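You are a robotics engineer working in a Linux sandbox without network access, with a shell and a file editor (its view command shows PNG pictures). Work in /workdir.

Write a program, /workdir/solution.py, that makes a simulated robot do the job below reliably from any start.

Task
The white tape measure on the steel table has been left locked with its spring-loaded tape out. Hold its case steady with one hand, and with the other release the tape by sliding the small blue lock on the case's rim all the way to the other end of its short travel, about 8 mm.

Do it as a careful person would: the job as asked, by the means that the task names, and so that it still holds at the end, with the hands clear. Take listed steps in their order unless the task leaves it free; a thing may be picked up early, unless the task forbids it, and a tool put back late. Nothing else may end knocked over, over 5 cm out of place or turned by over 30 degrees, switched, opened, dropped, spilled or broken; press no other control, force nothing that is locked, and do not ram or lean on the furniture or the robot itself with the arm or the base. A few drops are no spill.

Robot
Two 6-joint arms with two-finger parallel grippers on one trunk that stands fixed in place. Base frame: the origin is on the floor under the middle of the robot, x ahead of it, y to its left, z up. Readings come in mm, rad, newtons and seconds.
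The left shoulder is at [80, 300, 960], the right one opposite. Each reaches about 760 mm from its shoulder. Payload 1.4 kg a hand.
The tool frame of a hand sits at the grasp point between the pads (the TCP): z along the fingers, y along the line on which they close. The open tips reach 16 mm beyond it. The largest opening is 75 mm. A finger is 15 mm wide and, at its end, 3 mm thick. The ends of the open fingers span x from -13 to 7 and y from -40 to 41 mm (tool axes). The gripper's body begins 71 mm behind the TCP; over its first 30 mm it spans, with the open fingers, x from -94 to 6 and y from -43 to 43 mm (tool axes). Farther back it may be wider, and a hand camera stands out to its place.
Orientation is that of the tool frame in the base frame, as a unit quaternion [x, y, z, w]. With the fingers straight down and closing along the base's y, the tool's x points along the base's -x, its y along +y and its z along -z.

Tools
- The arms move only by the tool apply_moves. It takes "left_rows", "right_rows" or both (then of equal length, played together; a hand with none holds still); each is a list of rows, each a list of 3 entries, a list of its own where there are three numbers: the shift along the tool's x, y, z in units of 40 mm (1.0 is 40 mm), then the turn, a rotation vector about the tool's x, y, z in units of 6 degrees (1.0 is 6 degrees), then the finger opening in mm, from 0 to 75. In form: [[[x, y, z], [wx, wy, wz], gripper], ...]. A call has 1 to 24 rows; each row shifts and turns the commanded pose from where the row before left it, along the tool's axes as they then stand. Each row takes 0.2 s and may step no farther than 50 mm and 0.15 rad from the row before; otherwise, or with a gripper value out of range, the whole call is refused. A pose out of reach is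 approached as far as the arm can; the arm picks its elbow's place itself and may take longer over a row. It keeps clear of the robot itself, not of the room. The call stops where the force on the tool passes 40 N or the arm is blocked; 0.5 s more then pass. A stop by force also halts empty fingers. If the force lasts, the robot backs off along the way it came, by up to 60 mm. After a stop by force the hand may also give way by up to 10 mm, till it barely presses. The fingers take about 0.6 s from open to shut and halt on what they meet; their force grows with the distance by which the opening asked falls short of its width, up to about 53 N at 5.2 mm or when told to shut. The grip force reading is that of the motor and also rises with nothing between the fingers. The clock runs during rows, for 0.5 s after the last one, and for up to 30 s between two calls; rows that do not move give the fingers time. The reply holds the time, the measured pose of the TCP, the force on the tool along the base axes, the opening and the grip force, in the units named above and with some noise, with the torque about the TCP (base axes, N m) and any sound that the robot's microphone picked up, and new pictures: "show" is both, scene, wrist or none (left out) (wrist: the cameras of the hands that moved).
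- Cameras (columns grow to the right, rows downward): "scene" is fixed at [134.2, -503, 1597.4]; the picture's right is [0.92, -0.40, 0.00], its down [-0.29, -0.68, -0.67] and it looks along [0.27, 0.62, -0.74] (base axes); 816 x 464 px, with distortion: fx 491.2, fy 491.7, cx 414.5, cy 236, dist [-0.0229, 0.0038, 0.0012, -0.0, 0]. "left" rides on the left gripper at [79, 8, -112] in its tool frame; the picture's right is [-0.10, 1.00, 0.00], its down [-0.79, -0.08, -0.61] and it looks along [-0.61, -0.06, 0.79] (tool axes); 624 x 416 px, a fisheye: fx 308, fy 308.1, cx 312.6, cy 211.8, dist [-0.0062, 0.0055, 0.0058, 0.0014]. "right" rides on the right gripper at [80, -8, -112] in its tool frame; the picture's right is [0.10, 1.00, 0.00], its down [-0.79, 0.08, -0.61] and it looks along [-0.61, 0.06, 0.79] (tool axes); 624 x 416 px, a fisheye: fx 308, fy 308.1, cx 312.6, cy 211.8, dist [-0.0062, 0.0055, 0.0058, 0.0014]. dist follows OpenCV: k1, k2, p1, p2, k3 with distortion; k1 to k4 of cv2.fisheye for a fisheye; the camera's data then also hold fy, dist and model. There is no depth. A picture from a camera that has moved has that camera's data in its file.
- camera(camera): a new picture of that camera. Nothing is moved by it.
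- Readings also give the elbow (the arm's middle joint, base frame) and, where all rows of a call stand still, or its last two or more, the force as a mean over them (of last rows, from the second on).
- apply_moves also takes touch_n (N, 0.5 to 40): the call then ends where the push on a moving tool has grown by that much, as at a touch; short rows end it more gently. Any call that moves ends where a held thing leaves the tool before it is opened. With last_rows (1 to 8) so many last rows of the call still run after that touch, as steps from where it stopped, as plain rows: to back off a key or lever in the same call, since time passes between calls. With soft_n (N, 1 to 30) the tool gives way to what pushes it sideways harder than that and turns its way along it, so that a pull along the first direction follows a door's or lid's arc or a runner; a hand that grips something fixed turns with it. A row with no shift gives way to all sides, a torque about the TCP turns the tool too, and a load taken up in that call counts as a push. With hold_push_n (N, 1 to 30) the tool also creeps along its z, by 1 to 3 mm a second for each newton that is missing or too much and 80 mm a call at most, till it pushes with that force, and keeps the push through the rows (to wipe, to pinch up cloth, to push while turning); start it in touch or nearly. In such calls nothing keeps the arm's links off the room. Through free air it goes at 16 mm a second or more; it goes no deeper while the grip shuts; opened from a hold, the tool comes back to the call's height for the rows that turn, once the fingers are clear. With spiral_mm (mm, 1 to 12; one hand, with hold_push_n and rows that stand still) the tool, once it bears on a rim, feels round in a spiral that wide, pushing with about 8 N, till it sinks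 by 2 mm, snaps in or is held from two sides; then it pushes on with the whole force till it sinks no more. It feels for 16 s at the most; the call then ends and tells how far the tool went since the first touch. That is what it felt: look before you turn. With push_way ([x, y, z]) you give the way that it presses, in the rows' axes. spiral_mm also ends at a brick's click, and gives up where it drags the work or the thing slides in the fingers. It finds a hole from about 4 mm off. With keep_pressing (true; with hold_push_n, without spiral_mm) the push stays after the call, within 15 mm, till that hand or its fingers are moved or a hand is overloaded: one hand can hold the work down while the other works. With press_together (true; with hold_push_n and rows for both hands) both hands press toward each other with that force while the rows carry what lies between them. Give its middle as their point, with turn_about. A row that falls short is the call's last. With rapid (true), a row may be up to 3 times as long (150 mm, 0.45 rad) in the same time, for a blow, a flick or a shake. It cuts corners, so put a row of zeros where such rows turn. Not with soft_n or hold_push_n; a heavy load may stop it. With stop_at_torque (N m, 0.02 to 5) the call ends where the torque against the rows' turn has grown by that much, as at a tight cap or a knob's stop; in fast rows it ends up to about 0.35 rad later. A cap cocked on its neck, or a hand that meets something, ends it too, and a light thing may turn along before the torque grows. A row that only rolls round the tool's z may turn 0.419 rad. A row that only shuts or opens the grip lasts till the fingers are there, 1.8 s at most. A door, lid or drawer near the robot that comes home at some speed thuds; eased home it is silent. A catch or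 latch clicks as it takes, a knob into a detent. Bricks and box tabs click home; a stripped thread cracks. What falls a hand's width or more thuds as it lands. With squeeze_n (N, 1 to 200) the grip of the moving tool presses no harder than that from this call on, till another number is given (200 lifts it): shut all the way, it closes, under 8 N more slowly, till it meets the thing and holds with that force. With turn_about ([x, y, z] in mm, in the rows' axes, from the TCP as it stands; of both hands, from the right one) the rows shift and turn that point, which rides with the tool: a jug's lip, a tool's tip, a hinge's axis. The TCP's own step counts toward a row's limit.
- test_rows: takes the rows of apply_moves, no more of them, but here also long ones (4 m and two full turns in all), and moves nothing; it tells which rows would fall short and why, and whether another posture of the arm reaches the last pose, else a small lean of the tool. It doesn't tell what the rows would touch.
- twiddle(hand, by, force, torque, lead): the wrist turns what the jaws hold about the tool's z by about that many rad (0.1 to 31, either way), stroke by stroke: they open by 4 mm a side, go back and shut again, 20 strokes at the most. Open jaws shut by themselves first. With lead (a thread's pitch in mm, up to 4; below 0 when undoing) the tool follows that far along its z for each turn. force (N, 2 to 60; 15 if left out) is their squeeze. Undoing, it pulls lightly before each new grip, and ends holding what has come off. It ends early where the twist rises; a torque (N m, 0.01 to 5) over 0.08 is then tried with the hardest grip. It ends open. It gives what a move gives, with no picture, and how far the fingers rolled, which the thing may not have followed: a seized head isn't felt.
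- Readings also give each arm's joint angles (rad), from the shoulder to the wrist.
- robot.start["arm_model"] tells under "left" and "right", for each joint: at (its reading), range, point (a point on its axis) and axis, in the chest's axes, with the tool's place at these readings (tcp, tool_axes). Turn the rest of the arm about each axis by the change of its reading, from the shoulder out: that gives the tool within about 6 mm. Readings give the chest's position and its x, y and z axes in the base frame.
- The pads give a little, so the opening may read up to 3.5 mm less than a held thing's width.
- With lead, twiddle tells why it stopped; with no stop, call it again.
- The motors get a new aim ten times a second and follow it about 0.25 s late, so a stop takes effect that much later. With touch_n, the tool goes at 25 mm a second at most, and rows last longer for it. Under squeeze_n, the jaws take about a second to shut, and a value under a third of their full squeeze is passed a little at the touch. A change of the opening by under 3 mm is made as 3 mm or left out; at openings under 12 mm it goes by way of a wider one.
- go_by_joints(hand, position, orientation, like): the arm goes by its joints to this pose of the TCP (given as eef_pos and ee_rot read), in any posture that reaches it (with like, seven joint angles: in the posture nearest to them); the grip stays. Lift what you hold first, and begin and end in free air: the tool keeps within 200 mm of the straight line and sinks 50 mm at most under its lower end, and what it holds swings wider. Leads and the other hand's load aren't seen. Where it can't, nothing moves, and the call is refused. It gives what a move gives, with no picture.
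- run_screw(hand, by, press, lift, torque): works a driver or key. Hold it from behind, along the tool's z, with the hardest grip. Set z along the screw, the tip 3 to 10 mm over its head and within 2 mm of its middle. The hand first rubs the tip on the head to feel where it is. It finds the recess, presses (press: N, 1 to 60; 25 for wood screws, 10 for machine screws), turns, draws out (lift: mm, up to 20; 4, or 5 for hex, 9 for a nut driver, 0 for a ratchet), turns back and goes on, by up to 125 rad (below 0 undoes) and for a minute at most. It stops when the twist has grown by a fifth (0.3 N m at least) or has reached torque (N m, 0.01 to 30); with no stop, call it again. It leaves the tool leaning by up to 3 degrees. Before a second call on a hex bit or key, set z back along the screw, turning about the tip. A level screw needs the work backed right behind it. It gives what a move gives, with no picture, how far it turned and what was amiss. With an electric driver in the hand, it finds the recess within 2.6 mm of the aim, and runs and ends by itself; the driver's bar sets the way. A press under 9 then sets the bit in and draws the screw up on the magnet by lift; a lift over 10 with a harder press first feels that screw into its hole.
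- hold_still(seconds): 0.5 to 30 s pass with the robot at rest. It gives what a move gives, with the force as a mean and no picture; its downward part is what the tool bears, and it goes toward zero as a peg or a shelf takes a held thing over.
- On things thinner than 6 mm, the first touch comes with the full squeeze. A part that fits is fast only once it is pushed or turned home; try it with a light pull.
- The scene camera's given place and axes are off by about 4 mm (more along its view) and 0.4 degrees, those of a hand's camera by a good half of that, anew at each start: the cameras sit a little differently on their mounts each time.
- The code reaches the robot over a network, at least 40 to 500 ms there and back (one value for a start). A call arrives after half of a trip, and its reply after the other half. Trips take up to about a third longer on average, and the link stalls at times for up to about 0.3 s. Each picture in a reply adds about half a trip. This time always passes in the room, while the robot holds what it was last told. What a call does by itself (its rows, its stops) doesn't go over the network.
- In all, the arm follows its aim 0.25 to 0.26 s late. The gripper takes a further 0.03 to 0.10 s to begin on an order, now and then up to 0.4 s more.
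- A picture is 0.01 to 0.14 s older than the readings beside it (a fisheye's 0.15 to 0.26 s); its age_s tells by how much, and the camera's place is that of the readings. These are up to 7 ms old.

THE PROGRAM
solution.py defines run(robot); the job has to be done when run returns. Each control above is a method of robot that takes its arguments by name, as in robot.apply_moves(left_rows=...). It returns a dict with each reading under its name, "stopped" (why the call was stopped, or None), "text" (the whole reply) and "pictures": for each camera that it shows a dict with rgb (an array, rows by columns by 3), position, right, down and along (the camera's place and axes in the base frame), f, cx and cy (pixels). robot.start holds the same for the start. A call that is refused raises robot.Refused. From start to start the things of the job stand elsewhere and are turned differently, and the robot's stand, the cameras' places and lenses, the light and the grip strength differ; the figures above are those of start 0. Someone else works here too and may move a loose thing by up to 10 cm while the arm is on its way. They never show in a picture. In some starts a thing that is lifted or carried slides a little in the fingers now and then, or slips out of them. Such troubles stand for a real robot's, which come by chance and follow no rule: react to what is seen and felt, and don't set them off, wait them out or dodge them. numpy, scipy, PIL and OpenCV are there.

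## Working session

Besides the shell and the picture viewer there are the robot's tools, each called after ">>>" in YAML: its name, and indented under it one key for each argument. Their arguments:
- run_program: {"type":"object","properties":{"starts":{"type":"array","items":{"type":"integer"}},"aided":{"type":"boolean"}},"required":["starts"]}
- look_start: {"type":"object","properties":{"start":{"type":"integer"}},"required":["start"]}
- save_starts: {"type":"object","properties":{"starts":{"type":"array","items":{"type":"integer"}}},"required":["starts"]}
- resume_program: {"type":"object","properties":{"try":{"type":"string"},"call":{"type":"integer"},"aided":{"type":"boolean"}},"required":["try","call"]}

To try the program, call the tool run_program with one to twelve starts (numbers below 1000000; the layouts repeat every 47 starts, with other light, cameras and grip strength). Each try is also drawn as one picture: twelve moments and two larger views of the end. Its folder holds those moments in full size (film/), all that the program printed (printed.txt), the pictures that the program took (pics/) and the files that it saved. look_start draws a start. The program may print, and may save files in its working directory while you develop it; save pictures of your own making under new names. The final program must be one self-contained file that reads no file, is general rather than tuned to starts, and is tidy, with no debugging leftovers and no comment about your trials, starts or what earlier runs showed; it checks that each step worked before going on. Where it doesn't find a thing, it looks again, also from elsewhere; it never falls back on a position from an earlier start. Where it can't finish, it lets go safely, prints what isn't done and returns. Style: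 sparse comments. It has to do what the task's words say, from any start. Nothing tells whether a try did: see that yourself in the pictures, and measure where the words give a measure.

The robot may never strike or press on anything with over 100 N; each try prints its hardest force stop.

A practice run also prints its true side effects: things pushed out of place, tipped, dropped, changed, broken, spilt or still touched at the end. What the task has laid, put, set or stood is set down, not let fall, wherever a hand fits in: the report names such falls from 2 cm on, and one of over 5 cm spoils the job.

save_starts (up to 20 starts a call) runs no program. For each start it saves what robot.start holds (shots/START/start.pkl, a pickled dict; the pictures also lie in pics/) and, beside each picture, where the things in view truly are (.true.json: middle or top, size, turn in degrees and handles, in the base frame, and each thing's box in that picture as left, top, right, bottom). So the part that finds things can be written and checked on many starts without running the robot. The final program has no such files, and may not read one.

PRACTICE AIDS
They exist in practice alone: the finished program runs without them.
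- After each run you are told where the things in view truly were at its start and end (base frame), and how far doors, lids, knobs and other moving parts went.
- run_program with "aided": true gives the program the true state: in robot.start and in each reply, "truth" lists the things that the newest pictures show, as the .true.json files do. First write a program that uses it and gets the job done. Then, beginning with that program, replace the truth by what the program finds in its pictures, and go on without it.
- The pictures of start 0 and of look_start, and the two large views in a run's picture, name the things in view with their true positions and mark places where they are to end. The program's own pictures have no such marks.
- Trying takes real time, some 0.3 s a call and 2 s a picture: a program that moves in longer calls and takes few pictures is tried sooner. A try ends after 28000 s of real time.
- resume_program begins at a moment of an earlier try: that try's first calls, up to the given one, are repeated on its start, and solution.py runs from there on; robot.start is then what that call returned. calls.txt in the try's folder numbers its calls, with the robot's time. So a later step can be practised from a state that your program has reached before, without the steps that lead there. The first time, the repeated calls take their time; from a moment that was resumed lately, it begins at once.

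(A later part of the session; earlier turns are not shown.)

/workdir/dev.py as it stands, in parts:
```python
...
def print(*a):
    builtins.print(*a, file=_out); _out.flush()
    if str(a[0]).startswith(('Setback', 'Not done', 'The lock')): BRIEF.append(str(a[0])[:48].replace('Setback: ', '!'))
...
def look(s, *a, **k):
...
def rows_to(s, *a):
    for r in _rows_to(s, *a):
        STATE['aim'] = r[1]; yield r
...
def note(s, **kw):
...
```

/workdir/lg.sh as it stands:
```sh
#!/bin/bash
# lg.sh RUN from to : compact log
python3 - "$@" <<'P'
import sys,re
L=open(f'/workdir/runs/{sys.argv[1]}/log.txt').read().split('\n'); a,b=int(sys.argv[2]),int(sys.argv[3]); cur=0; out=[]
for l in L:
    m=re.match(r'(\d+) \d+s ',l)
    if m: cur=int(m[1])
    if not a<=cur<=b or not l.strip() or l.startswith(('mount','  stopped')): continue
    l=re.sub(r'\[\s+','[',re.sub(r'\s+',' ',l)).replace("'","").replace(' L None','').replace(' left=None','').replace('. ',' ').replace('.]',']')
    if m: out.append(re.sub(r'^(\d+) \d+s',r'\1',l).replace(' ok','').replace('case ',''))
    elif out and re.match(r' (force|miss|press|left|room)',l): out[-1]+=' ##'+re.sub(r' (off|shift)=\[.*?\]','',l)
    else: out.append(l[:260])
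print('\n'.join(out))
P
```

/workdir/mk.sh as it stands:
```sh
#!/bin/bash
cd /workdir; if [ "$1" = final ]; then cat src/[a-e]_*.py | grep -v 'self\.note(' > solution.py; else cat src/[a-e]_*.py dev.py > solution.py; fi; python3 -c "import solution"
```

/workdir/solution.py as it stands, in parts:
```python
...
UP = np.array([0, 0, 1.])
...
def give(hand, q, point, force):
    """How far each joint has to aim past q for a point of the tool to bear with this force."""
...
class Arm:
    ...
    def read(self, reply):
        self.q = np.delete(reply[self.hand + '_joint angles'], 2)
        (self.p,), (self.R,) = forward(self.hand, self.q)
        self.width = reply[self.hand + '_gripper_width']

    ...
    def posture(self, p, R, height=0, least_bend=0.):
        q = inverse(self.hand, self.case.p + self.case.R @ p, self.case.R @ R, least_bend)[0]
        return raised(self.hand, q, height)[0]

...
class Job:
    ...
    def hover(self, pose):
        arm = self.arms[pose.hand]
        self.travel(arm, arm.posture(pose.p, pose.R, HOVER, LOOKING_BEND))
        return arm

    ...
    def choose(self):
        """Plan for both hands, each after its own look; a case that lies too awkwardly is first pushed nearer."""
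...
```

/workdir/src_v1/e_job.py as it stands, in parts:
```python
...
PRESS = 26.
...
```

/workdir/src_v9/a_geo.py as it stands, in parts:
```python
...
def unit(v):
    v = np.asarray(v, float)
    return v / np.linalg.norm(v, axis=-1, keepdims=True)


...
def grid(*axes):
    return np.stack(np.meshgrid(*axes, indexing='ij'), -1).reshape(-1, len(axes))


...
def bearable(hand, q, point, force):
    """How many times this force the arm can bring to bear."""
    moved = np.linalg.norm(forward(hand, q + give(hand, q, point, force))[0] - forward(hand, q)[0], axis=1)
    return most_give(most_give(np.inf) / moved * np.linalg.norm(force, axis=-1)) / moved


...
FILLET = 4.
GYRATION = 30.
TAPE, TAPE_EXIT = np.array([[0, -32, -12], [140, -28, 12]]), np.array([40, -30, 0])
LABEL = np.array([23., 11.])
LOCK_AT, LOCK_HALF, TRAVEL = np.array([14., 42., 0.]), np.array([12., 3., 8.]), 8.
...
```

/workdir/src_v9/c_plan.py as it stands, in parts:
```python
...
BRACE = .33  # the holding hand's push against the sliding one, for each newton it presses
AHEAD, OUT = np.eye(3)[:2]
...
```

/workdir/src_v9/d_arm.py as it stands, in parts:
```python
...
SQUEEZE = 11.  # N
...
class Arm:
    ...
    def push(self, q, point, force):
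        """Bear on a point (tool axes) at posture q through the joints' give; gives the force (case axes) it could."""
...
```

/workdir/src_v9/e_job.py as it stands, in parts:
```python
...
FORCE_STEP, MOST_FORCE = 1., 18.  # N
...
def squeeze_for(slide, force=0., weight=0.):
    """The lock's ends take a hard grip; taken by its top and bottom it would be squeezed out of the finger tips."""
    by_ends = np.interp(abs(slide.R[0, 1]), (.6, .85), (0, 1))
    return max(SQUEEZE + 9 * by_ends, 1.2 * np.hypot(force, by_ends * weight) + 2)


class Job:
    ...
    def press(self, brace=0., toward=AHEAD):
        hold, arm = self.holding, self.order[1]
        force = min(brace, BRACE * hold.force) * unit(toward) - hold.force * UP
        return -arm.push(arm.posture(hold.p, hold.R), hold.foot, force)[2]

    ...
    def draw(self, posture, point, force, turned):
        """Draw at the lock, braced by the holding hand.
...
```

```bash
cd /workdir && ls runs/007_start15 && grep -n -B12 -A12 "hold_push_n" runs/007_start15/solution.py | cut -c1-220 | head -90; cut -c1-330 runs/007_start15/printed.txt | tail -40
```

```text
calls.txt
film
film.png
log.pkl
pics
printed.txt
solution.py
390-def job(rig):
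391-    up=[[[0,0,-0.5],[0,0,0],75]]*4+[[[0,0,0],[0,0,0],75]]
392-    rig.call('apply_moves',left_rows=up,right_rows=up)
393-    c=rig.robot.start['pictures']['scene']; p,a,sc=candidates(c,(560,80),330,np.radians(np.arange(0,360,6)),1)[0]
394-    f=fit(c,p,rotz(a),tilt=.3,height=.5,reaches=(3,2,2,1.5)); pos,Rc=f['pos'],rotz(np.arctan2(f['Rc'][1,0],f['Rc'][0,0]))
395-    for a in rig.arms.values(): a.case=pos,Rc; a.picture()
396-    _,sh,sp,sR,hh,hp,hR,w,info=plan(pos,Rc); print(sh,info); S,H=rig.arms[sh],rig.arms[hh]
397-    H.travel(*H.aim(hp+[0,0,50],hR)); H.look('hover'); H.open=w
398-    H.move(*H.aim(hp+[0,0,20],hR)); H.look('20',0)
399-    H.move(*H.aim(hp+[0,0,5],hR)); H.look('5',0)
400-    way=(H.R.T@H.case[1]@-UP).tolist()
401-    for n in (12,25):
402:        H.play([],[],still=12,hold_push_n=n,push_way=way,keep_pressing=True); H.look('press%d'%n,0)
403-    S.travel(*S.aim(sp+[8,8,55],sR)); S.look('hover'); print([v for v in S.views]); S.open=0
404-    S.move(*S.aim(sp+[8,8,25],sR),still=3); S.look('25',0)
405-    S.move(*S.aim(sp+[6,5,0],sR)); S.look('0',0)
406-    S.move(*S.aim(sp+[4,0,0],sR)); S.look('in',0)
407-    print('target tip',sp+sR@TIP)
408-    for i in range(12):
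409-        d=np.array([-2.,0,0]); e=sp-S.in_case()[0]; d[1:]=np.clip(e[1:]*.5,-1,1)
410-        S.move(S.p+S.case[1]@d,S.R); S.look('push%d'%i,0)
411-        if i%3==2: rig.call('camera',camera='scene'); H.look('h',0)
412-    S.move(S.p+S.case[1]@[16,0,0],S.R); S.look('back',0)
413-    S.move(*S.aim(sp+[8,10,0],sR)); S.move(*S.aim(sp+[8,10,55],sR)); S.look('up',0)
414-    H.move(*H.aim(hp+[0,0,65],hR),step=10); H.look('up')
left {'gap': np.float64(39.243910640801744), 'sl': np.float64(69.89241064935129), 'mg': np.float64(0.6026677652783363), 'elev': np.float64(46.27097587388253), 'low': np.float64(46.27859487428134), 'pp': array([ 8. ,  0. ,  0. , -2.6]), 'sl2': np.float64(79.18369732686631), 'elev2': np.float64(86.25831466860379), 'z': array([-0.3
travel right clear 23 lift 0.15
  look right hover n 145 [0.92 0.94 0.   0.  ] case [490.02 -75.9  891.17] [3.36 3.66] yaw 56.7 tip [-8.24 -2.79 69.59] F [-2.93  2.94 -0.71] [491.0, -78.0] 59.0 lock 8.0
  look right 20 n 120 [0.93 0.67 0.   0.  ] case [491.37 -78.13 891.06] [3.26 3.67] yaw 56.7 tip [ 6.65  4.67 45.43] F [-0.49 -0.24  1.03] [491.0, -78.0] 59.0 lock 8.0
  look right 5 n 111 [0.92 0.58 0.   0.  ] case [492.39 -79.23 890.67] [3.42 3.83] yaw 56.6 tip [ 6.62  4.81 29.13] F [-0.67 -0.4   2.05] [491.0, -78.0] 59.0 lock 8.0
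  look right press12 n 48 [0.58 0.14 0.   0.  ] case [489.66 -80.45 889.52] [2.79 3.81] yaw 53.8 tip [16.29  6.31 23.59] F [-0.43 -1.73  8.67] [492.0, -70.0] 56.0 lock 8.0
  look right press25 n 28 [0.25 0.14 0.   0.  ] case [489.38 -77.84 888.76] [ 6.04 -4.03] yaw 52.4 tip [36.16  6.22 20.28] F [-4.49 -0.75 19.33] [501.0, -51.0] 54.0 lock 8.0
travel left clear 5 lift 0.15
Traceback (most recent call last):
  File "solution.py", line 388, in run
    try: job(rig)
         ~~~^^^^^
  File "solution.py", line 403, in job
    S.travel(*S.aim(sp+[8,8,55],sR)); S.look('hover'); print([v for v in S.views]); S.open=0
                                      ~~~~~~^^^^^^^^^
  File "solution.py", line 333, in look
    f=max([f for f in fs if f],key=lambda f:f['n']); s.case=f['pos'],f['Rc']; s.fit=c,f
ValueError: max() iterable argument is empty
```

```bash
cd /workdir && cat > x5.py <<'E'


def attempt(self):
    hold, slide = self.choose()
    self.hold(hold)
    arm = self.order[1]
    def show(tag, r):
        for a in self.order: a.read(r)
        h = arm.hand
        print(tag, 'stopped', r['stopped'], 'F', (arm.case.R.T @ np.array(r[h + '_contact_force'])).round(1), 'T', np.array(r[h + '_ft_torque']), 'q', arm.q.round(3), 'lag %.0f' % np.linalg.norm(arm.aim[0] - arm.p))
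        arm.look()
    show('still', self.robot.hold_still(seconds=2))
    for n in (12, 16, 20):
        q = arm.posture(hold.p, hold.R)
        goal = q + arm.sag + give(arm.hand, q, hold.foot, -n * UP)[0]
        rows, aims = zip(*arm.rows_to(arm.aim, goal, 12., 1))
        way = (arm.aim[1].T @ -UP).tolist()
        r = self.robot.apply_moves(**{arm.hand + '_rows': list(rows) + [[[0, 0, 0], [0, 0, 0], arm.opening]] * 2}, hold_push_n=n, push_way=way, keep_pressing=True)
        arm.aim = aims[-1]
        show('press %d' % n, r)
        show('still', self.robot.hold_still(seconds=2))
        if r['stopped']: break
    self.hover(slide)
    show('after hover', self.robot.hold_still(seconds=2))
    r = self.robot.apply_moves(**{arm.hand + '_rows': [[[0, 0, 0], [0, 0, 0], arm.opening]] * 4})
    show('plain', r)
    return True
Job.attempt = attempt
E
cat src/[a-e]_*.py dev.py x5.py > solution.py; python3 -c "import solution"
```

```text
(no output)
```

>>> run_program:
  starts: [269,262]
  aided: true

```text
start 269: the program ran to its end; ended at 101 s after 62 calls; force stops 0; side effects: second tape measure is still touched; picture: runs/041_start269/film.png
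truly, at the start (base frame, mm): second tape measure middle [631.0, 31.0, 885.0], turned 24.0 degrees; second tape lock slider middle [626.0, 75.0, 885.0], slid to 8.0 (shut 0.0, open 8.0); second fourth tape length middle [687.0, 21.0, 885.0], slid to 35.5 (shut 0.0, open 220.0); second tape hook middle [748.0, 46.0, 885.0], slid to 90.5 (shut 0.0, open 275.0)
truly, at the end (base frame, mm): second tape measure middle [631.0, 31.0, 885.0], turned 24.0 degrees; second tape lock slider middle [627.0, 75.0, 885.0], slid to 8.0 (shut 0.0, open 8.0); second fourth tape length middle [687.0, 21.0, 885.0], slid to 35.2 (shut 0.0, open 220.0); second tape hook middle [748.0, 46.0, 885.0], slid to 90.2 (shut 0.0, open 275.0)
truly, parts that move: second tape lock slider slides from 0 (shut) to 8 (open) mm: 8 at the start, 8 to 8 on the way, 8 at the end; second fourth tape length slides from 0 (shut) to 220 (open) mm: 35.5 at the start, 35.2 to 35.5 on the way, 35.2 at the end; second tape hook slides from 0 (shut) to 275 (open) mm: 90.5 at the start, 90.2 to 90.5 on the way, 90.2 at the end
STOP(the arm was bloc) The lock is at the other end of its travel.

start 262: the program ran to its end; ended at 84 s after 63 calls; force stops 0; side effects: none; picture: runs/041_start262/film.png
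truly, at the start (base frame, mm): second tape measure middle [541.0, 277.0, 885.0], turned -49.0 degrees; second tape lock slider middle [582.0, 294.0, 885.0], slid to 8.0 (shut 0.0, open 8.0); second fourth tape length middle [547.0, 221.0, 885.0], slid to 35.5 (shut 0.0, open 220.0); second tape hook middle [589.0, 169.0, 885.0], slid to 90.5 (shut 0.0, open 275.0)
truly, at the end (base frame, mm): second tape measure middle [543.0, 280.0, 885.0], turned -50.0 degrees; second tape lock slider middle [584.0, 296.0, 885.0], slid to 8.0 (shut 0.0, open 8.0); second fourth tape length middle [548.0, 223.0, 885.0], slid to 35.3 (shut 0.0, open 220.0); second tape hook middle [590.0, 172.0, 885.0], slid to 90.3 (shut 0.0, open 275.0)
truly, parts that move: second tape lock slider slides from 0 (shut) to 8 (open) mm: 8 at the start, 8 to 8 on the way, 8 at the end; second fourth tape length slides from 0 (shut) to 220 (open) mm: 35.5 at the start, 35.3 to 35.5 on the way, 35.3 at the end; second tape hook slides from 0 (shut) to 275 (open) mm: 90.5 at the start, 90.3 to 90.5 on the way, 90.3 at the end
STOP(the arm was bloc) The lock is at the other end of its travel.
```

```bash
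cd /workdir && ./lg.sh 041_start269 8 30; ./lg.sh 041_start262 10 30
```

```text
8 r hold 125 36 [631 34.2 894.9] 22.5 tilt [-0.1 -2.6] tip [-19.6 0.2 21.7] F [2 0 7] | [631.0, 31.0] 24.0 lock 8.0 ## press=8.0 miss=[0.1 0.3 -1.4] lag=70.7
9 r hold 125 38 [631.3 34.2 894.5] 22.5 tilt [-0.2 -2.6] tip [-19.6 0.2 21.8] F [5 0 8] | [631.0, 31.0] 24.0 lock 8.0 ## press=8.1 miss=[0.1 0.3 -1.4] lag=72.7
still stopped None F [2.6 -0.3 7.1] T [0.02 -0.02 0.03] q [0.35 1 0.87 0.58 1.15 1.43] lag 73
10 r show 125 37 [631.4 34.2 894.5] 22.5 tilt [-0.2 -2.6] tip [-19.7 0.2 21.8] F [3 -0 7] | [631.0, 31.0] 24.0 lock 8.0
press 12 stopped None F [3.5 0.4 13.3] T [-0.09 -0.09 -0.11] q [0.35 0.99 0.89 0.56 1.15 1.43] lag 108
11 r show 125 38 [630.3 33.9 892.2] 22.6 tilt [0.2 -2.4] tip [-19.7 0.2 21.6] F [3 0 13] | [631.0, 31.0] 24.0 lock 8.0
still stopped None F [2.4 0.6 13.2] T [-0.08 -0.01 -0.04] q [0.35 0.99 0.89 0.56 1.15 1.43] lag 108
12 r show 126 37 [630.4 33.9 892.1] 22.6 tilt [0.2 -2.4] tip [-19.7 0.2 21.7] F [2 1 13] | [631.0, 31.0] 24.0 lock 8.0
 > stopped in row 6 (right hand): the arm was blocked (hand on something outside); the commanded pose is now the measured one
press 16 stopped stopped in row 6 (right hand): the arm was blocked (hand on something outside); the commanded pose is now the measured one F [-10.2 0.7 -0.5] T [0.07 -0.06 0.07] q [0.35 0.99 0.89 0.54 1.12 1.43] lag 152
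13 r show 124 35 [631.2 35.2 898.4] 22.8 tilt [-0.6 -3.1] tip [-18.2 1.6 22.3] F [-10 1 -0] | [631.0, 31.0] 24.0 lock 8.0
still stopped None F [-8.7 0.4 -1.4] T [0.11 -0.09 0.04] q [0.35 0.99 0.89 0.55 1.13 1.43] lag 152
14 r show 120 35 [631.1 34.7 898.3] 22.7 tilt [-0.4 -3 ] tip [-18.1 1.5 22.1] F [-9 0 -1] | [631.0, 31.0] 24.0 lock 8.0
after hover stopped None F [-7.2 0.9 -0.4] T [0.11 -0.04 0.04] q [0.35 0.99 0.88 0.55 1.13 1.43] lag 152
15 r show 126 36 [631.5 34.3 898.6] 22.7 tilt [-0.6 -3 ] tip [-18.2 1.4 22.2] F [-7 1 -0] | [631.0, 31.0] 24.0 lock 8.0
plain stopped None F [-6.6 0.3 -1.1] T [0.1 -0.1 0.04] q [0.35 0.99 0.88 0.55 1.13 1.43] lag 152
16 r show 121 37 [631.5 34.4 898.6] 22.6 tilt [-0.6 -3 ] tip [-18.2 1.4 22.1] F [-7 0 -1] | [631.0, 31.0] 24.0 lock 8.0
The lock is at the other end of its travel.
10 r hold 165 39 [527.6 287 907 ] -47.2 tilt [-0.5 -4.3] tip [11 -16.1 22.6] F [-0 -0 4] | [541.0, 277.0] -49.0 lock 8.0 ## press=5.2 miss=[-0.1 0.2 -0.8] lag=73.3
still stopped None F [0.6 0.6 5.5] T [0.01 0.04 0 ] q [0.85 1.08 0.87 0.12 1.68 1.56] lag 73
11 r show 169 41 [527.6 287 906.9] -47.2 tilt [-0.5 -4.3] tip [11 -16.2 22.6] F [1 1 6] | [541.0, 277.0] -49.0 lock 8.0
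 > stopped in row 11 (right hand): the arm was blocked (hand on something outside); the commanded pose is now the measured one
press 12 stopped stopped in row 11 (right hand): the arm was blocked (hand on something outside); the commanded pose is now the measured one F [1.5 -14.6 1.1] T [-0.02 -0.04 -0.03] q [0.85 1.06 0.92 0.04 1.68 1.57] lag 177
12 r show 156 37 [529.3 288.7 910.9] -47.9 tilt [-0.7 -4.4] tip [10.8 -15 26.6] F [2 -15 1] | [543.0, 280.0] -50.0 lock 8.0
still stopped None F [2.1 -12.6 1 ] T [0.1 -0.09 0.01] q [0.85 1.06 0.9 0.08 1.68 1.56] lag 172
13 r show 162 42 [529.7 288.9 910.4] -47.9 tilt [-0.8 -4.4] tip [11.2 -18.6 23.2] F [2 -13 1] | [543.0, 280.0] -50.0 lock 8.0
after hover stopped None F [1.5 -12.2 0.7] T [0.11 -0.01 -0.03] q [0.85 1.06 0.9 0.08 1.68 1.56] lag 172
14 r show 165 42 [529.9 288.9 910.1] -47.9 tilt [-0.8 -4.5] tip [11.1 -18.5 23.1] F [1 -12 1] | [543.0, 280.0] -50.0 lock 8.0
plain stopped None F [0.9 -11.7 1 ] T [0.1 -0.01 0.01] q [0.85 1.06 0.9 0.08 1.68 1.56] lag 172
15 r show 160 40 [530 289 910.5] -48.0 tilt [-0.9 -4.5] tip [11.1 -18.5 23.2] F [1 -12 1] | [543.0, 280.0] -50.0 lock 8.0
The lock is at the other end of its travel.
```

```bash
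cd /workdir && for v in src_v{1..9}; do echo "-- $v"; grep -h -n "inward\|BRACE" $v/*.py | grep -v "for inward\|np.array(\[inward" | cut -c1-200; done; grep -n "note(" src/*.py | cut -c1-220
```

```text
-- src_v1
-- src_v2
8:BRACE = .4  # the holding hand's push against the sliding one, for each newton it presses
9:ALONG = np.array([1, .25, 0])  # pushing a little inward keeps the finger on the lock and twists the case less
77:    press = np.minimum(PRESS, bearable(hand, q, foot, case.R @ (BRACE * unit(ALONG) - UP)))
80:    a, b = 1 + twist ** 2, BRACE * press
94:            way = min(BRACE, brace / -force[2]) * unit(ALONG) - UP
-- src_v3
8:BRACE = .33  # the holding hand's push against the sliding one, for each newton it presses
104:            press = np.minimum(PRESS, bearable(hand, q, foot, case.R @ (BRACE * AHEAD - UP)))
91:        force = min(brace, BRACE * down) * AHEAD - down * UP
-- src_v4
8:BRACE = .33  # the holding hand's push against the sliding one, for each newton it presses
113:            press = np.minimum(PRESS, bearable(hand, q, foot, case.R @ (BRACE * AHEAD - UP)))
133:        force = min(brace, BRACE * down) * AHEAD - down * UP
-- src_v5
8:BRACE = .33  # the holding hand's push against the sliding one, for each newton it presses
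116:            press = np.minimum(PRESS, bearable(hand, q, foot, case.R @ (BRACE * AHEAD - UP)))
133:        force = min(brace, BRACE * down) * AHEAD - down * UP
-- src_v6
8:BRACE = .33  # the holding hand's push against the sliding one, for each newton it presses
116:            press = np.minimum(PRESS, bearable(hand, q, foot, case.R @ (BRACE * AHEAD - UP)))
142:        force = min(brace, BRACE * hold.force) * unit(toward) - hold.force * UP
195:        self.note(weight=weight, inward=-pull[1])
-- src_v7
8:BRACE = .33  # the holding hand's push against the sliding one, for each newton it presses
115:            press = np.minimum(PRESS, bearable(hand, q, foot, case.R @ (BRACE * AHEAD - UP)))
142:        force = min(brace, BRACE * hold.force) * unit(toward) - hold.force * UP
195:        self.note(weight=weight, inward=-pull[1])
-- src_v8
8:BRACE = .33  # the holding hand's push against the sliding one, for each newton it presses
119:            press = np.minimum(PRESS, bearable(hand, q, foot, case.R @ (BRACE * AHEAD - UP)))
137:        force = min(brace, BRACE * hold.force) * unit(toward) - hold.force * UP
190:        self.note(weight=weight, inward=-pull[1])
-- src_v9
8:BRACE = .33  # the holding hand's push against the sliding one, for each newton it presses
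120:            press = np.minimum(PRESS, bearable(hand, q, foot, case.R @ (BRACE * AHEAD - UP)))
137:        force = min(brace, BRACE * hold.force) * unit(toward) - hold.force * UP
190:        self.note(weight=weight, inward=-pull[1])
src/e_job.py:103:            self.note(way=way, shift=arm.case.p - before.p, turn=np.degrees(angle_between(arm.case.R, before.R)))
src/e_job.py:112:        self.note(cost=cost)
src/e_job.py:120:            self.note(cost=cost)
src/e_job.py:123:            self.note(after=after)
src/e_job.py:125:                self.note(nudge=pose)
src/e_job.py:152:            self.note(press=hold.force, miss=miss, lag=np.linalg.norm(arm.aim[0] - arm.p))
src/e_job.py:163:        self.note(slide=slide)
src/e_job.py:174:        self.note(miss=slider.on_case(TIP) - (p + slide.R @ TIP), width=slider.width, expected=slide.opening - 2 * PLAY)
src/e_job.py:190:        self.note(weight=weight, inward=-pull[1])
src/e_job.py:209:            self.note(force=force, gone=gone, off=off, shift=arm.case.p - before.p, lag=np.linalg.norm(arm.aim[0] - arm.p), width=arm.width)
src/e_job.py:270:            self.note(hold=hold, slide=slide)
```

```bash
cd /workdir && cat > t36.py <<'E'
# friction needed at each logged slide step, against whether the case moved
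import re,glob,numpy as np,os
rows=[]
for d in sorted(glob.glob('runs/0[2-4]*')):
    f=d+'/log.txt'
    if not os.path.exists(f): continue
    L=open(f).read().split('\n'); P=None;N=None;y0=None;steps=[]
    def flush():
        global steps
        if steps: rows.append((os.path.basename(d),P,N,op,steps))
        steps=[]
    for a,b in zip(L,L[1:]):
        m=re.search(r"^\s+hold \w+ .*'point': \[(.*?)\], 'opening': ([\d.]+)",a)
        if m: flush(); P=np.array(eval(m[1])); op=float(m[2])
        m=re.search(r'press=([\d.]+)',a)
        if m: N=float(m[1])
        m=re.match(r'\d+ .* pinch .*\| \[(.*?)\] (\S+) lock',a)
        if m: c0=np.array(eval(m[1])); y0=float(m[2])
        m=re.match(r'\d+ .* slide .*\| \[(.*?)\] (\S+) lock (\S+)',a); k=re.search(r'force=([\d.]+).*weight=([\d.]+) inward=([\d.]+)',b)
        if m and k and y0 is not None: steps.append((float(k[1]),float(k[2]),float(k[3]),(float(m[2])-y0+180)%360-180,np.linalg.norm(np.array(eval(m[1]))-c0),float(m[3])))
    flush()
def mu(P,N,F,W,I):
    Lk=np.array([12,44.]); f=np.array([-F,-I]); B=-f/np.linalg.norm(f)*min(.6*(F-1),.33*N)
    n=N+W+2.2; c=(N*P[:2]+W*Lk)/n; cr=lambda r,f:r[0]*f[1]-r[1]*f[0]
    return np.hypot(np.linalg.norm(f+B),(cr(Lk-c,f)+cr(P[:2]-c,B))/25)/n
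for name,P,N,op,st in rows:
    if N is None or N>12.5: continue
    mus=[mu(P,N,*s[:3]) for s in st]; on=next((i for i,s in enumerate(st) if abs(s[3])>=2 or s[4]>2.2),None)
    s=int(name.split('start')[1])
    print(name.replace('_start',':'),'L%d'%(s%47),P[:2].astype(int).tolist(),'o%d N%.0f'%(op,N),'Fmax %.0f W%.0f mu %.2f'%(st[-1][0],st[-1][1],max(mus)),'turn %.0f shift %.0f'%(st[-1][3],st[-1][4]),'' if on is None else 'onset F%.0f mu %.2f'%(st[on][0],mus[on]))
E
python3 t36.py | sort -k2,2V | cut -c1-110
```

```text
030:94 L0 [-20, 18] o0 N12 Fmax 8 W7 mu 0.40 turn 0 shift 0 
029:95 L1 [-20, 18] o0 N8 Fmax 6 W7 mu 0.37 turn 0 shift 0 
030:100 L6 [-20, 18] o0 N9 Fmax 8 W2 mu 0.68 turn 1 shift 0 
036:241 L6 [-20, 18] o0 N9 Fmax 9 W2 mu 0.78 turn 0 shift 0 
037:100 L6 [-20, 6] o0 N9 Fmax 10 W1 mu 1.30 turn 1 shift 0 
037:147 L6 [-20, 6] o0 N12 Fmax 7 W2 mu 0.70 turn 0 shift 0 
037:241 L6 [-20, 18] o0 N9 Fmax 9 W2 mu 0.84 turn 0 shift 0 
037:53 L6 [-20, 6] o0 N9 Fmax 10 W1 mu 1.34 turn 1 shift 1 
030:104 L10 [16, 6] o0 N12 Fmax 8 W7 mu 0.52 turn 0 shift 0 
035:253 L18 [-20, 6] o0 N6 Fmax 13 W7 mu 0.96 turn 11 shift 12 onset F10 mu 0.78
036:159 L18 [-20, 6] o0 N6 Fmax 9 W11 mu 0.54 turn 0 shift 0 
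036:253 L18 [-20, 6] o0 N6 Fmax 12 W14 mu 0.57 turn 0 shift 0 
035:255 L20 [-20, 18] o0 N7 Fmax 9 W7 mu 0.61 turn 0 shift 0 
036:255 L20 [-20, 18] o0 N6 Fmax 9 W9 mu 0.51 turn 1 shift 0 
037:255 L20 [-20, 18] o0 N7 Fmax 7 W8 mu 0.41 turn 0 shift 0 
037:255 L20 [-20, 18] o0 N7 Fmax 8 W10 mu 0.42 turn 0 shift 1 
040:262 L27 [4, -18] o0 N5 Fmax 10 W6 mu 1.28 turn 4 shift 4 onset F9 mu 1.03
040:269 L34 [-20, -6] o0 N8 Fmax 5 W4 mu 0.59 turn 5 shift 2 onset F2 mu 0.40
029:82 L35 [-8, 6] o0 N12 Fmax 11 W2 mu 1.02 turn 0 shift 1 
029:88 L41 [-20, 18] o0 N7 Fmax 10 W7 mu 0.68 turn 0 shift 0 
029:140 L46 [-20, 18] o0 N9 Fmax 8 W7 mu 0.51 turn 8 shift 5 onset F8 mu 0.51
029:93 L46 [-20, 18] o0 N9 Fmax 9 W7 mu 0.49 turn 3 shift 2 onset F7 mu 0.44
036:140 L46 [-20, 18] o0 N9 Fmax 9 W7 mu 0.47 turn 3 shift 1 onset F7 mu 0.44
036:187 L46 [-20, 18] o0 N12 Fmax 9 W6 mu 0.50 turn 1 shift 0 
037:140 L46 [-20, 18] o0 N9 Fmax 7 W6 mu 0.43 turn 2 shift 1 onset F7 mu 0.43
037:187 L46 [-20, 18] o0 N9 Fmax 9 W6 mu 0.51 turn 3 shift 1 onset F8 mu 0.51
037:93 L46 [-20, 18] o0 N9 Fmax 8 W6 mu 0.47 turn 2 shift 1 onset F7 mu 0.43
040:281 L46 [-20, 18] o0 N9 Fmax 7 W7 mu 0.38 turn 0 shift 1 
040:281 L46 [-20, 18] o0 N9 Fmax 8 W6 mu 0.51 turn 11 shift 5 onset F8 mu 0.51
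```

```bash
cd /workdir && sed -n 1,22p src/e_job.py && sed -n 133,232p src/e_job.py
```

```text
# The job

ATTEMPTS = 7
AWKWARD, MOST_NUDGES = 6.5, 2
FORCE_STEP, MOST_FORCE = 1., 18.  # N
THINNEST = 10.  # mm between the fingers while they have the lock
DONE_WITHIN = .5, .8, 2.  # mm of the lock's travel, by how often its stop has been felt


def squeeze_for(slide, force=0., weight=0.):
    """The lock's ends take a hard grip; taken by its top and bottom it would be squeezed out of the finger tips."""
    by_ends = np.interp(abs(slide.R[0, 1]), (.6, .85), (0, 1))
    return max(SQUEEZE + 9 * by_ends, 1.2 * np.hypot(force, by_ends * weight) + 2)


class Job:
    def __init__(self, robot):
        self.robot, self.troubles = robot, (Setback, robot.Refused)
        self.arms = {}
        self.arms.update({hand: Arm(robot, hand, self.arms.values()) for hand in SIDE})
        return hold, slide

    def press(self, brace=0., toward=AHEAD):
        hold, arm = self.holding, self.order[1]
        force = min(brace, BRACE * hold.force) * unit(toward) - hold.force * UP
        return -arm.push(arm.posture(hold.p, hold.R), hold.foot, force)[2]

    def hold(self, hold):
        """Set the fingers on the case's top and press it to the table."""
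        arm = self.hover(hold)
        arm.look(25)
        self.holding, arm.opening, arm.down = hold, float(hold.opening), True
        arm.reach(hold.p, hold.R, -8 * UP, 10, height=28)
        arm.reach(hold.p, hold.R, -8 * UP, 4, height=8, slack=4)
        arm.settle(arm.posture(hold.p, hold.R, -2), -8 * UP)
        for hold.force in (4, 12, PRESS):
            hold.force = self.press()
            arm.look()
            miss = arm.on_case(hold.foot) - hold.point
            self.note(press=hold.force, miss=miss, lag=np.linalg.norm(arm.aim[0] - arm.p))
            if abs(miss[2] + 1.5) > 3.5 or np.linalg.norm(miss) > 12:
                raise Setback("the hand isn't on top of the case")

    def pinch(self, slide):
        """Bring the open fingers round the lock, close to the case's wall, and shut them on it."""
        slider, holder = self.order
        self.hover(slide).look(20)
        cost, _, slide = plan(self.cases(), self.tried, self.holding, slide, holder.q)
        if np.isinf(cost):
            raise Setback('the holding hand leaves no way to the lock')
        self.note(slide=slide)
        self.hover(slide).look(20)
        self.tried.append(slide)
        self.pinching, slider.opening, slider.down = slide, float(slide.opening), True
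        p, way = slide.p - (TRAVEL - self.left) * AHEAD, unit(slide.R[:, 2] - .25 * OUT)
        slider.reach(p - 22 * way, slide.R, 8 * way, 4, height=22)
        slider.reach(p - 22 * way, slide.R, 8 * way, 2)
        slider.reach(p, slide.R, 18 * way, (2.5, 1.6, 2.5), slack=2.5)
        slider.squeeze = squeeze_for(slide)
        slider.grip(0)
        slider.look()
        self.note(miss=slider.on_case(TIP) - (p + slide.R @ TIP), width=slider.width, expected=slide.opening - 2 * PLAY)
        if not THINNEST < slider.width < slide.opening - PLAY:
            raise Setback("the lock isn't between the fingers")

    def draw(self, posture, point, force, turned):
        """Draw at the lock, braced by the holding hand.

        The sliding hand adds what weight it can to that hand's, and draws more toward it as the case begins to turn.
        """
        arm, hold = self.order[0], self.holding
        pull = -force * AHEAD - np.clip(np.degrees(turned) - 1, 0, force / 2) * (hold.point[0] < 0) * OUT
        weights = np.linspace(np.clip(2.5 * force - .6 * hold.force - 2, 0, max(7, 1.2 * force)), 0, 40)
        room = bearable(arm.hand, posture[None], point, (pull - weights[:, None] * UP) @ arm.case.R.T)
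        weight = weights[np.argmax((room > 1.25) | (weights == 0))]
        arm.squeeze = squeeze_for(self.pinching, force, weight)
        arm.push(posture, point, pull - weight * UP)
        self.note(weight=weight, inward=-pull[1])
        with suppress(Unreachable):
            self.press(.6 * (force - 1), -pull)

    def slide(self):
        """Draw the lock along, harder whenever it stands still, till it is at its stop."""
        arm, slide = self.order[0], self.pinching
        before, p, R, start, width, way = arm.case, arm.p, arm.R, arm.on_case(TIP), arm.width, self.left
        point = R.T @ (before.p + before.R @ (LOCK_AT - (TRAVEL - way) * AHEAD) - p)
        closing = slide.R[:, 1] * np.sign(slide.R[0, 1])
        force, gone, zero, off = 2, 0, 0, 0 * AHEAD
        while force < MOST_FORCE:
            posture = inverse(arm.hand, p + off[0] * before.R[:, 0], R)[0][0]
            self.draw(posture, point, force, yaw_of(before.R.T @ arm.case.R))
            seen = arm.look()
            off = arm.on_case(TIP) - start
            drawn = ((width - arm.width) / 2 - off @ closing) / closing[0]
            zero = min(zero, drawn)
            last, gone = gone, min(drawn - zero, way)
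            self.note(force=force, gone=gone, off=off, shift=arm.case.p - before.p, lag=np.linalg.norm(arm.aim[0] - arm.p), width=arm.width)
            if -off[0] > TRAVEL + 6 or np.linalg.norm(off[1:]) > 8 or arm.width < THINNEST:
                raise Setback('the fingers slipped off the lock')
            self.left = way - gone
            home = seen is not None and max(seen, self.left) <= DONE_WITHIN[0]
            extra = 0 if home else np.interp(self.left, (.7, 2.5, TRAVEL), (1, 4, 7))
            if gone > last + .8:
                self.moved_at = force
            elif self.moved_at and force >= self.moved_at + extra:
                return
            else:
                force += FORCE_STEP
            if not near(arm.case, before, 14, 8):
                raise Setback('the case slipped')
        raise Setback("the lock doesn't give")

    def withdraw(self):
        """Take the load off the lock, open the fingers and draw them back while the case is still held."""
        arm, slide = self.order[0], self.pinching
        for step in (arm.relax, self.press, lambda: arm.grip(slide.opening + 2)):
            with suppress(*self.troubles):
                step()
        if arm.width < slide.opening - PLAY:
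            arm.grip(slide.opening + 2)
```

```bash
cd /workdir && python3 - <<'E'
import re
s=open('src/e_job.py').read()
s=s.replace('''FORCE_STEP, MOST_FORCE = 1., 18.  # N
''','''FORCE_STEP, MOST_FORCE, FIRM = 1., 18., 20.  # N
SAFE_FRICTION = .27
''')
s=s.replace('''def squeeze_for(slide, force=0., weight=0.):
    """The lock's ends take a hard grip; taken by its top and bottom it would be squeezed out of the finger tips."""
    by_ends = np.interp(abs(slide.R[0, 1]), (.6, .85), (0, 1))
    return max(SQUEEZE + 9 * by_ends, 1.2 * np.hypot(force, by_ends * weight) + 2)
''','''def squeeze_for(slide, pull=0 * AHEAD):
    """The lock's ends take a hard grip; taken by its top and bottom it would be squeezed out of the finger tips."""
    by_ends = np.interp(abs(slide.R[0, 1]), (.6, .85), (0, 1))
    return max(SQUEEZE + 9 * by_ends, 1.2 * np.linalg.norm(pull * [1, by_ends, by_ends]) + 2)


def bracing(hold, pull):
    """The holding hand's force against this pull at the lock, for each newton that it presses."""
    return np.clip(.6 * (pull[..., :1] + 1) / hold.force, -BRACE, 0) * unit(pull * [1, 1, 0]) - UP


def friction_needed(hold, pulls):
    """The table's friction that keeps the held case from sliding or turning, for each of these pulls at the lock."""
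    pushes = hold.force * bracing(hold, pulls)
    total = pulls + pushes - WEIGHT * UP
    twist = ((np.cross(LOCK_AT, pulls) + np.cross(hold.point, pushes)) * total).sum(1) / total[:, 2]
    return np.hypot(np.linalg.norm(total[:, :2], axis=1), twist / FOOTING) / -total[:, 2]
''')
s=s.replace('''    def press(self, brace=0., toward=AHEAD):
        hold, arm = self.holding, self.order[1]
        force = min(brace, BRACE * hold.force) * unit(toward) - hold.force * UP
        return -arm.push(arm.posture(hold.p, hold.R), hold.foot, force)[2]
''','''    def press(self, force=-FIRM * UP):
        hold, arm = self.holding, self.order[1]
        hold.force = -arm.push(arm.posture(hold.p, hold.R), hold.foot, force)[2]
''')
s=s.replace('''        for hold.force in (4, 12, PRESS):
            hold.force = self.press()
''','''        for force in (4, 12, FIRM):
            self.press(-force * UP)
''')
a=s.index('    def draw('); b=s.index('    def slide(')
s=s[:a]+'''    def draw(self, posture, point, force, turned):
        """Draw at the lock, braced by the holding hand.

        The sliding hand also bears down and inward, as far as it takes to keep the case still.
        """
        arm, hold = self.order[0], self.holding
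        pulls = -grid([force], np.linspace(0, .7 * force, 8), np.linspace(0, max(7, 1.2 * force), 25))
        room = bearable(arm.hand, posture[None], point, pulls @ arm.case.R.T)
        cost = np.maximum(friction_needed(hold, pulls), SAFE_FRICTION * (abs(turned) < .025)) - pulls @ [0, .01, .002]
        pull = pulls[np.argmin(cost + 5 * np.maximum(1.25 - room, 0))]
        arm.squeeze = squeeze_for(self.pinching, pull)
        arm.push(posture, point, pull)
        with suppress(Unreachable):
            self.press(FIRM * bracing(hold, pull))
        self.note(weight=-pull[2], inward=-pull[1], N=hold.force, mu=10 * friction_needed(hold, pull[None])[0])

'''+s[b:]
open('src/e_job.py','w').write(s)
import glob
for f in glob.glob('src/*.py'):
    t=open(f).read()
    if 'GYRATION = 30.' in t:
        t=t.replace('GYRATION = 30.\n','GYRATION, FOOTING = 30., 25.\nWEIGHT = 2.  # N\n'); open(f,'w').write(t); print(f)
E
./mk.sh && cat > t37.py <<'E'
import numpy as np, solution as M
from types import SimpleNamespace as S
for P,N in (((-20,18),9),((-20,18),15),((-20,18),20),((-20,-6),8),((-20,-6),12),((4,-18),5),((-8,6),14),((16,6),12)):
    h=S(point=np.array([*P,20.]),force=N); out=[]
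    for F in (2,4,6,8,10):
        pulls=-M.grid([F],np.linspace(0,.7*F,8),np.linspace(0,max(7,1.2*F),25)); mu=M.friction_needed(h,pulls)
        i=np.argmin(np.maximum(mu,.27)-pulls@[0,.01,.002]); w=np.clip(2.5*F-.6*N-2,0,max(7,1.2*F))
        out.append('F%d I%.1f W%.1f %.2f (W%.1f %.2f)'%(F,-pulls[i,1],-pulls[i,2],mu[i],w,M.friction_needed(h,-np.array([[F,0,w]]))[0]))
    print(P,N,' | '.join(out))
E
python3 t37.py
```

```text
src/a_geo.py
(-20, 18) 9 F2 I0.0 W0.0 0.23 (W0.0 0.23) | F4 I0.0 W4.4 0.27 (W2.6 0.31) | F6 I1.2 W6.9 0.27 (W7.2 0.31) | F8 I2.4 W9.6 0.31 (W9.6 0.37) | F10 I2.0 W12.0 0.38 (W12.0 0.42)
(-20, 18) 15 F2 I0.0 W0.0 0.15 (W0.0 0.15) | F4 I0.0 W0.0 0.27 (W0.0 0.27) | F6 I0.0 W5.4 0.27 (W4.0 0.29) | F8 I0.8 W8.8 0.27 (W9.0 0.29) | F10 I2.0 W12.0 0.27 (W12.0 0.32)
(-20, 18) 20 F2 I0.0 W0.0 0.11 (W0.0 0.11) | F4 I0.0 W0.0 0.21 (W0.0 0.21) | F6 I0.0 W2.1 0.27 (W1.0 0.28) | F8 I0.0 W7.6 0.27 (W6.0 0.29) | F10 I1.0 W10.0 0.27 (W11.0 0.29)
(-20, -6) 8 F2 I0.0 W2.9 0.27 (W0.0 0.40) | F4 I2.0 W7.0 0.27 (W3.2 0.53) | F6 I4.2 W7.2 0.37 (W7.2 0.54) | F8 I4.8 W9.6 0.45 (W9.6 0.59) | F10 I5.0 W12.0 0.51 (W12.0 0.61)
(-20, -6) 12 F2 I0.0 W0.6 0.27 (W0.0 0.29) | F4 I1.2 W6.4 0.27 (W0.8 0.52) | F6 I4.2 W7.2 0.30 (W5.8 0.52) | F8 I5.6 W9.6 0.35 (W9.6 0.54) | F10 I6.0 W12.0 0.42 (W12.0 0.58)
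(4, -18) 5 F2 I0.0 W5.8 0.27 (W0.0 0.67) | F4 I2.4 W7.0 0.45 (W5.0 0.61) | F6 I2.4 W7.2 0.65 (W7.2 0.68) | F8 I0.8 W9.6 0.70 (W9.6 0.71) | F10 I0.0 W12.0 0.71 (W12.0 0.71)
(-8, 6) 14 F2 I0.0 W0.0 0.20 (W0.0 0.20) | F4 I0.0 W4.7 0.27 (W0.0 0.39) | F6 I3.0 W7.2 0.27 (W4.6 0.40) | F8 I4.8 W9.6 0.31 (W9.6 0.40) | F10 I5.0 W12.0 0.36 (W12.0 0.44)
(16, 6) 12 F2 I0.0 W0.0 0.23 (W0.0 0.23) | F4 I0.0 W5.8 0.27 (W0.8 0.41) | F6 I0.0 W7.2 0.37 (W5.8 0.41) | F8 I0.0 W9.6 0.43 (W9.6 0.43) | F10 I0.0 W12.0 0.47 (W12.0 0.47)
```

>>> run_program:
  starts: [269,281,262,253,140,255,241,276]
  aided: true

```text
start 269: the program ran to its end; ended at 195 s after 142 calls; force stops 0; side effects: none; picture: runs/042_start269/film.png
truly, at the start (base frame, mm): second tape measure middle [631.0, 31.0, 885.0], turned 24.0 degrees; second tape lock slider middle [626.0, 75.0, 885.0], slid to 8.0 (shut 0.0, open 8.0); second fourth tape length middle [687.0, 21.0, 885.0], slid to 35.5 (shut 0.0, open 220.0); second tape hook middle [748.0, 46.0, 885.0], slid to 90.5 (shut 0.0, open 275.0)
truly, at the end (base frame, mm): second tape measure middle [631.0, 31.0, 885.0], turned 25.0 degrees; second tape lock slider middle [618.0, 71.0, 885.0], slid to 0.0 (shut 0.0, open 8.0); second tape hook middle [665.0, 9.0, 885.0], slid to -0.0 (shut 0.0, open 275.0)
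truly, parts that move: second tape lock slider slides from 0 (shut) to 8 (open) mm: 8 at the start, -0 to 8 on the way, 0 at the end; second fourth tape length slides from 0 (shut) to 220 (open) mm: 35.5 at the start, -0 to 35.5 on the way, -0 at the end; second tape hook slides from 0 (shut) to 275 (open) mm: 90.5 at the start, -0 to 90.5 on the way, -0 at the end
N8 looks 18 miss [0.5, 0.6, -2.5] w25/26: 5>1.2 5>1.3 6>7.3 6>8.0 L=-0.25 The lock is at the other end of its travel.

start 281: the program ran to its end; ended at 228 s after 166 calls; force stops 0; side effects: none; picture: runs/042_start281/film.png
truly, at the start (base frame, mm): second tape measure middle [651.0, -93.0, 885.0], turned 97.0 degrees; second tape lock slider middle [608.0, -84.0, 885.0], slid to 8.0 (shut 0.0, open 8.0); second fourth tape length middle [677.0, -43.0, 885.0], slid to 35.5 (shut 0.0, open 220.0); second tape hook middle [671.0, 23.0, 885.0], slid to 90.5 (shut 0.0, open 275.0)
truly, at the end (base frame, mm): second tape measure middle [651.0, -93.0, 885.0], turned 98.0 degrees; second tape lock slider middle [609.0, -93.0, 885.0], slid to 0.0 (shut 0.0, open 8.0); second tape hook middle [682.0, -67.0, 885.0], slid to -0.0 (shut 0.0, open 275.0)
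truly, parts that move: second tape lock slider slides from 0 (shut) to 8 (open) mm: 8 at the start, -0 to 8 on the way, 0 at the end; second fourth tape length slides from 0 (shut) to 220 (open) mm: 35.5 at the start, -0 to 35.5 on the way, -0 at the end; second tape hook slides from 0 (shut) to 275 (open) mm: 90.5 at the start, -0 to 90.5 on the way, -0 at the end
N9 looks 16 miss [0.2, 0.9, -2.4] w20/23: 7>1.4 8>1.8 9>3.1 9>4.8 9>6.3 9>7.9 9>8.0 10>7.8 L=0.25 The lock is at the other end of its travel.

start 262: the program ran to its end; ended at 179 s after 167 calls; force stops 0; side effects: none; picture: runs/042_start262/film.png
truly, at the start (base frame, mm): second tape measure middle [541.0, 277.0, 885.0], turned -49.0 degrees; second tape lock slider middle [582.0, 294.0, 885.0], slid to 8.0 (shut 0.0, open 8.0); second fourth tape length middle [547.0, 221.0, 885.0], slid to 35.5 (shut 0.0, open 220.0); second tape hook middle [589.0, 169.0, 885.0], slid to 90.5 (shut 0.0, open 275.0)
truly, at the end (base frame, mm): second tape measure middle [538.0, 279.0, 885.0], turned -46.0 degrees; second tape lock slider middle [573.0, 303.0, 885.0], slid to 0.0 (shut 0.0, open 8.0); second tape hook middle [529.0, 239.0, 885.0], slid to -0.0 (shut 0.0, open 275.0)
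truly, parts that move: second tape lock slider slides from 0 (shut) to 8 (open) mm: 8 at the start, -0 to 8 on the way, 0 at the end; second fourth tape length slides from 0 (shut) to 220 (open) mm: 35.5 at the start, -0 to 35.5 on the way, -0 at the end; second tape hook slides from 0 (shut) to 275 (open) mm: 90.5 at the start, -0 to 90.5 on the way, -0 at the end
N5 looks 19 miss [1.7, 0.5, -1.6] w29/28: 7>1.3 7>1.5 8>5.4 8>7.4 8>8.0 9>8.0 L=-0.5 The lock is at the other end of its travel.

start 253: the program ran to its end; ended at 283 s after 226 calls; force stops 0; side effects: none; picture: runs/042_start253/film.png
truly, at the start (base frame, mm): second tape measure middle [564.0, 228.0, 885.0], turned 127.0 degrees; second tape lock slider middle [522.0, 214.0, 885.0], slid to 8.0 (shut 0.0, open 8.0); second tape hook middle [523.0, 338.0, 885.0], slid to 90.5 (shut 0.0, open 275.0); second fourth tape length middle [561.0, 285.0, 885.0], slid to 35.5 (shut 0.0, open 220.0)
truly, at the end (base frame, mm): second tape measure middle [538.0, 211.0, 885.0], turned 123.0 degrees; second tape lock slider middle [499.0, 193.0, 885.0], slid to 0.0 (shut 0.0, open 8.0); second tape hook middle [555.0, 248.0, 885.0], slid to -0.0 (shut 0.0, open 275.0)
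truly, parts that move: second tape lock slider slides from 0 (shut) to 8 (open) mm: 8 at the start, -0 to 8 on the way, 0 at the end; second tape hook slides from 0 (shut) to 275 (open) mm: 90.5 at the start, -0 to 90.5 on the way, -0 at the end; second fourth tape length slides from 0 (shut) to 220 (open) mm: 35.5 at the start, -0 to 35.5 on the way, -0 at the end
NUDGE N6 looks 30 miss [0.3, -0.8, -0.3] w25/26: 9>1.1 9>1.5 10>4.9 10>8.0 10>8.0 L=0.0 The lock is at the other end of its travel.

start 140: the program ran to its end; ended at 231 s after 157 calls; force stops 0; side effects: none; picture: runs/042_start140/film.png
truly, at the start (base frame, mm): second tape measure middle [651.0, -93.0, 885.0], turned 97.0 degrees; second tape lock slider middle [608.0, -84.0, 885.0], slid to 8.0 (shut 0.0, open 8.0); second fourth tape length middle [677.0, -43.0, 885.0], slid to 35.5 (shut 0.0, open 220.0); second tape hook middle [671.0, 23.0, 885.0], slid to 90.5 (shut 0.0, open 275.0)
truly, at the end (base frame, mm): second tape measure middle [651.0, -93.0, 885.0], turned 97.0 degrees; second tape lock slider middle [609.0, -92.0, 885.0], slid to 0.0 (shut 0.0, open 8.0); second tape hook middle [682.0, -67.0, 885.0], slid to -0.0 (shut 0.0, open 275.0)
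truly, parts that move: second tape lock slider slides from 0 (shut) to 8 (open) mm: 8 at the start, -0 to 8 on the way, 0 at the end; second fourth tape length slides from 0 (shut) to 220 (open) mm: 35.5 at the start, -0 to 35.5 on the way, -0 at the end; second tape hook slides from 0 (shut) to 275 (open) mm: 90.5 at the start, -0 to 90.5 on the way, -0 at the end
N9 looks 18 miss [0.3, 0.4, -2.4] w20/23: 5>1.2 6>1.0 7>3.6 7>6.0 7>7.6 7>8.0 8>8.0 L=0.0 The lock is at the other end of its travel.

start 255: the program ran to its end; ended at 153 s after 154 calls; force stops 0; side effects: none; picture: runs/042_start255/film.png
truly, at the start (base frame, mm): second tape measure middle [609.0, 156.0, 885.0], turned 99.0 degrees; second tape lock slider middle [565.0, 163.0, 885.0], slid to 8.0 (shut 0.0, open 8.0); second tape hook middle [625.0, 273.0, 885.0], slid to 90.5 (shut 0.0, open 275.0); second fourth tape length middle [633.0, 207.0, 885.0], slid to 35.5 (shut 0.0, open 220.0)
truly, at the end (base frame, mm): second tape measure middle [609.0, 156.0, 885.0], turned 100.0 degrees; second tape lock slider middle [567.0, 155.0, 885.0], slid to 0.0 (shut 0.0, open 8.0); second tape hook middle [639.0, 184.0, 885.0], slid to -0.0 (shut 0.0, open 275.0)
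truly, parts that move: second tape lock slider slides from 0 (shut) to 8 (open) mm: 8 at the start, 0 to 8 on the way, 0 at the end; second tape hook slides from 0 (shut) to 275 (open) mm: 90.5 at the start, -0 to 90.5 on the way, -0 at the end; second fourth tape length slides from 0 (shut) to 220 (open) mm: 35.5 at the start, -0 to 35.5 on the way, -0 at the end
N7 looks 20 miss [-1.7, -1.2, -0.5] w25/26: 8>3.4 8>7.4 8>7.6 L=0.5 The lock is at the other end of its travel.

start 241: the program ran to its end; ended at 191 s after 162 calls; force stops 0; side effects: none; picture: runs/042_start241/film.png
truly, at the start (base frame, mm): second tape measure middle [627.0, -58.0, 885.0], turned 6.0 degrees; second tape lock slider middle [637.0, -15.0, 885.0], slid to 8.0 (shut 0.0, open 8.0); second fourth tape length middle [677.0, -85.0, 885.0], slid to 35.5 (shut 0.0, open 220.0); second tape hook middle [743.0, -81.0, 885.0], slid to 90.5 (shut 0.0, open 275.0)
truly, at the end (base frame, mm): second tape measure middle [627.0, -58.0, 885.0], turned 6.0 degrees; second tape lock slider middle [629.0, -16.0, 885.0], slid to 0.0 (shut 0.0, open 8.0); second tape hook middle [652.0, -90.0, 885.0], slid to -0.0 (shut 0.0, open 275.0)
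truly, parts that move: second tape lock slider slides from 0 (shut) to 8 (open) mm: 8 at the start, -0 to 8 on the way, 0 at the end; second fourth tape length slides from 0 (shut) to 220 (open) mm: 35.5 at the start, -0 to 35.5 on the way, -0 at the end; second tape hook slides from 0 (shut) to 275 (open) mm: 90.5 at the start, -0 to 90.5 on the way, -0 at the end
N9 looks 18 miss [-0.4, 0.0, 0.4] w29/28: 6>0.9 7>2.0 7>2.1 8>3.3 8>5.4 8>7.6 8>8.0 L=0.0 The lock is at the other end of its travel.

start 276: the program ran to its end; ended at 234 s after 192 calls; force stops 0; side effects: none; picture: runs/042_start276/film.png
truly, at the start (base frame, mm): second tape measure middle [637.0, 78.0, 885.0], turned -113.0 degrees; second tape lock slider middle [670.0, 49.0, 885.0], slid to 8.0 (shut 0.0, open 8.0); second fourth tape length middle [589.0, 48.0, 885.0], slid to 35.5 (shut 0.0, open 220.0); second tape hook middle [562.0, -13.0, 885.0], slid to 90.5 (shut 0.0, open 275.0)
truly, at the end (base frame, mm): second tape measure middle [637.0, 79.0, 885.0], turned -112.0 degrees; second tape lock slider middle [674.0, 58.0, 885.0], slid to 0.0 (shut 0.0, open 8.0); second tape hook middle [597.0, 71.0, 885.0], slid to -0.0 (shut 0.0, open 275.0)
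truly, parts that move: second tape lock slider slides from 0 (shut) to 8 (open) mm: 8 at the start, 0 to 8 on the way, 0 at the end; second fourth tape length slides from 0 (shut) to 220 (open) mm: 35.5 at the start, -0 to 35.5 on the way, -0 at the end; second tape hook slides from 0 (shut) to 275 (open) mm: 90.5 at the start, -0 to 90.5 on the way, -0 at the end; second first tape length slides from 0 (shut) to 55 (open) mm: -0 at the start, -0 to -0 on the way, -0 at the end; second third tape length slides from 0 (shut) to 165 (open) mm: -0 at the start, -0 to -0 on the way, -0 at the end
N8 looks 18 miss [-0.8, 0.1, -2.5] w23/25: 6>0.8 7>0.9 8>1.2 9>1.2 10>2.8 10>3.6 11>4.9 11>5.9 11>7.1 11>8.0 11>8.0 12>8.0 L=None L=None The lock is at the other end of its travel.
```

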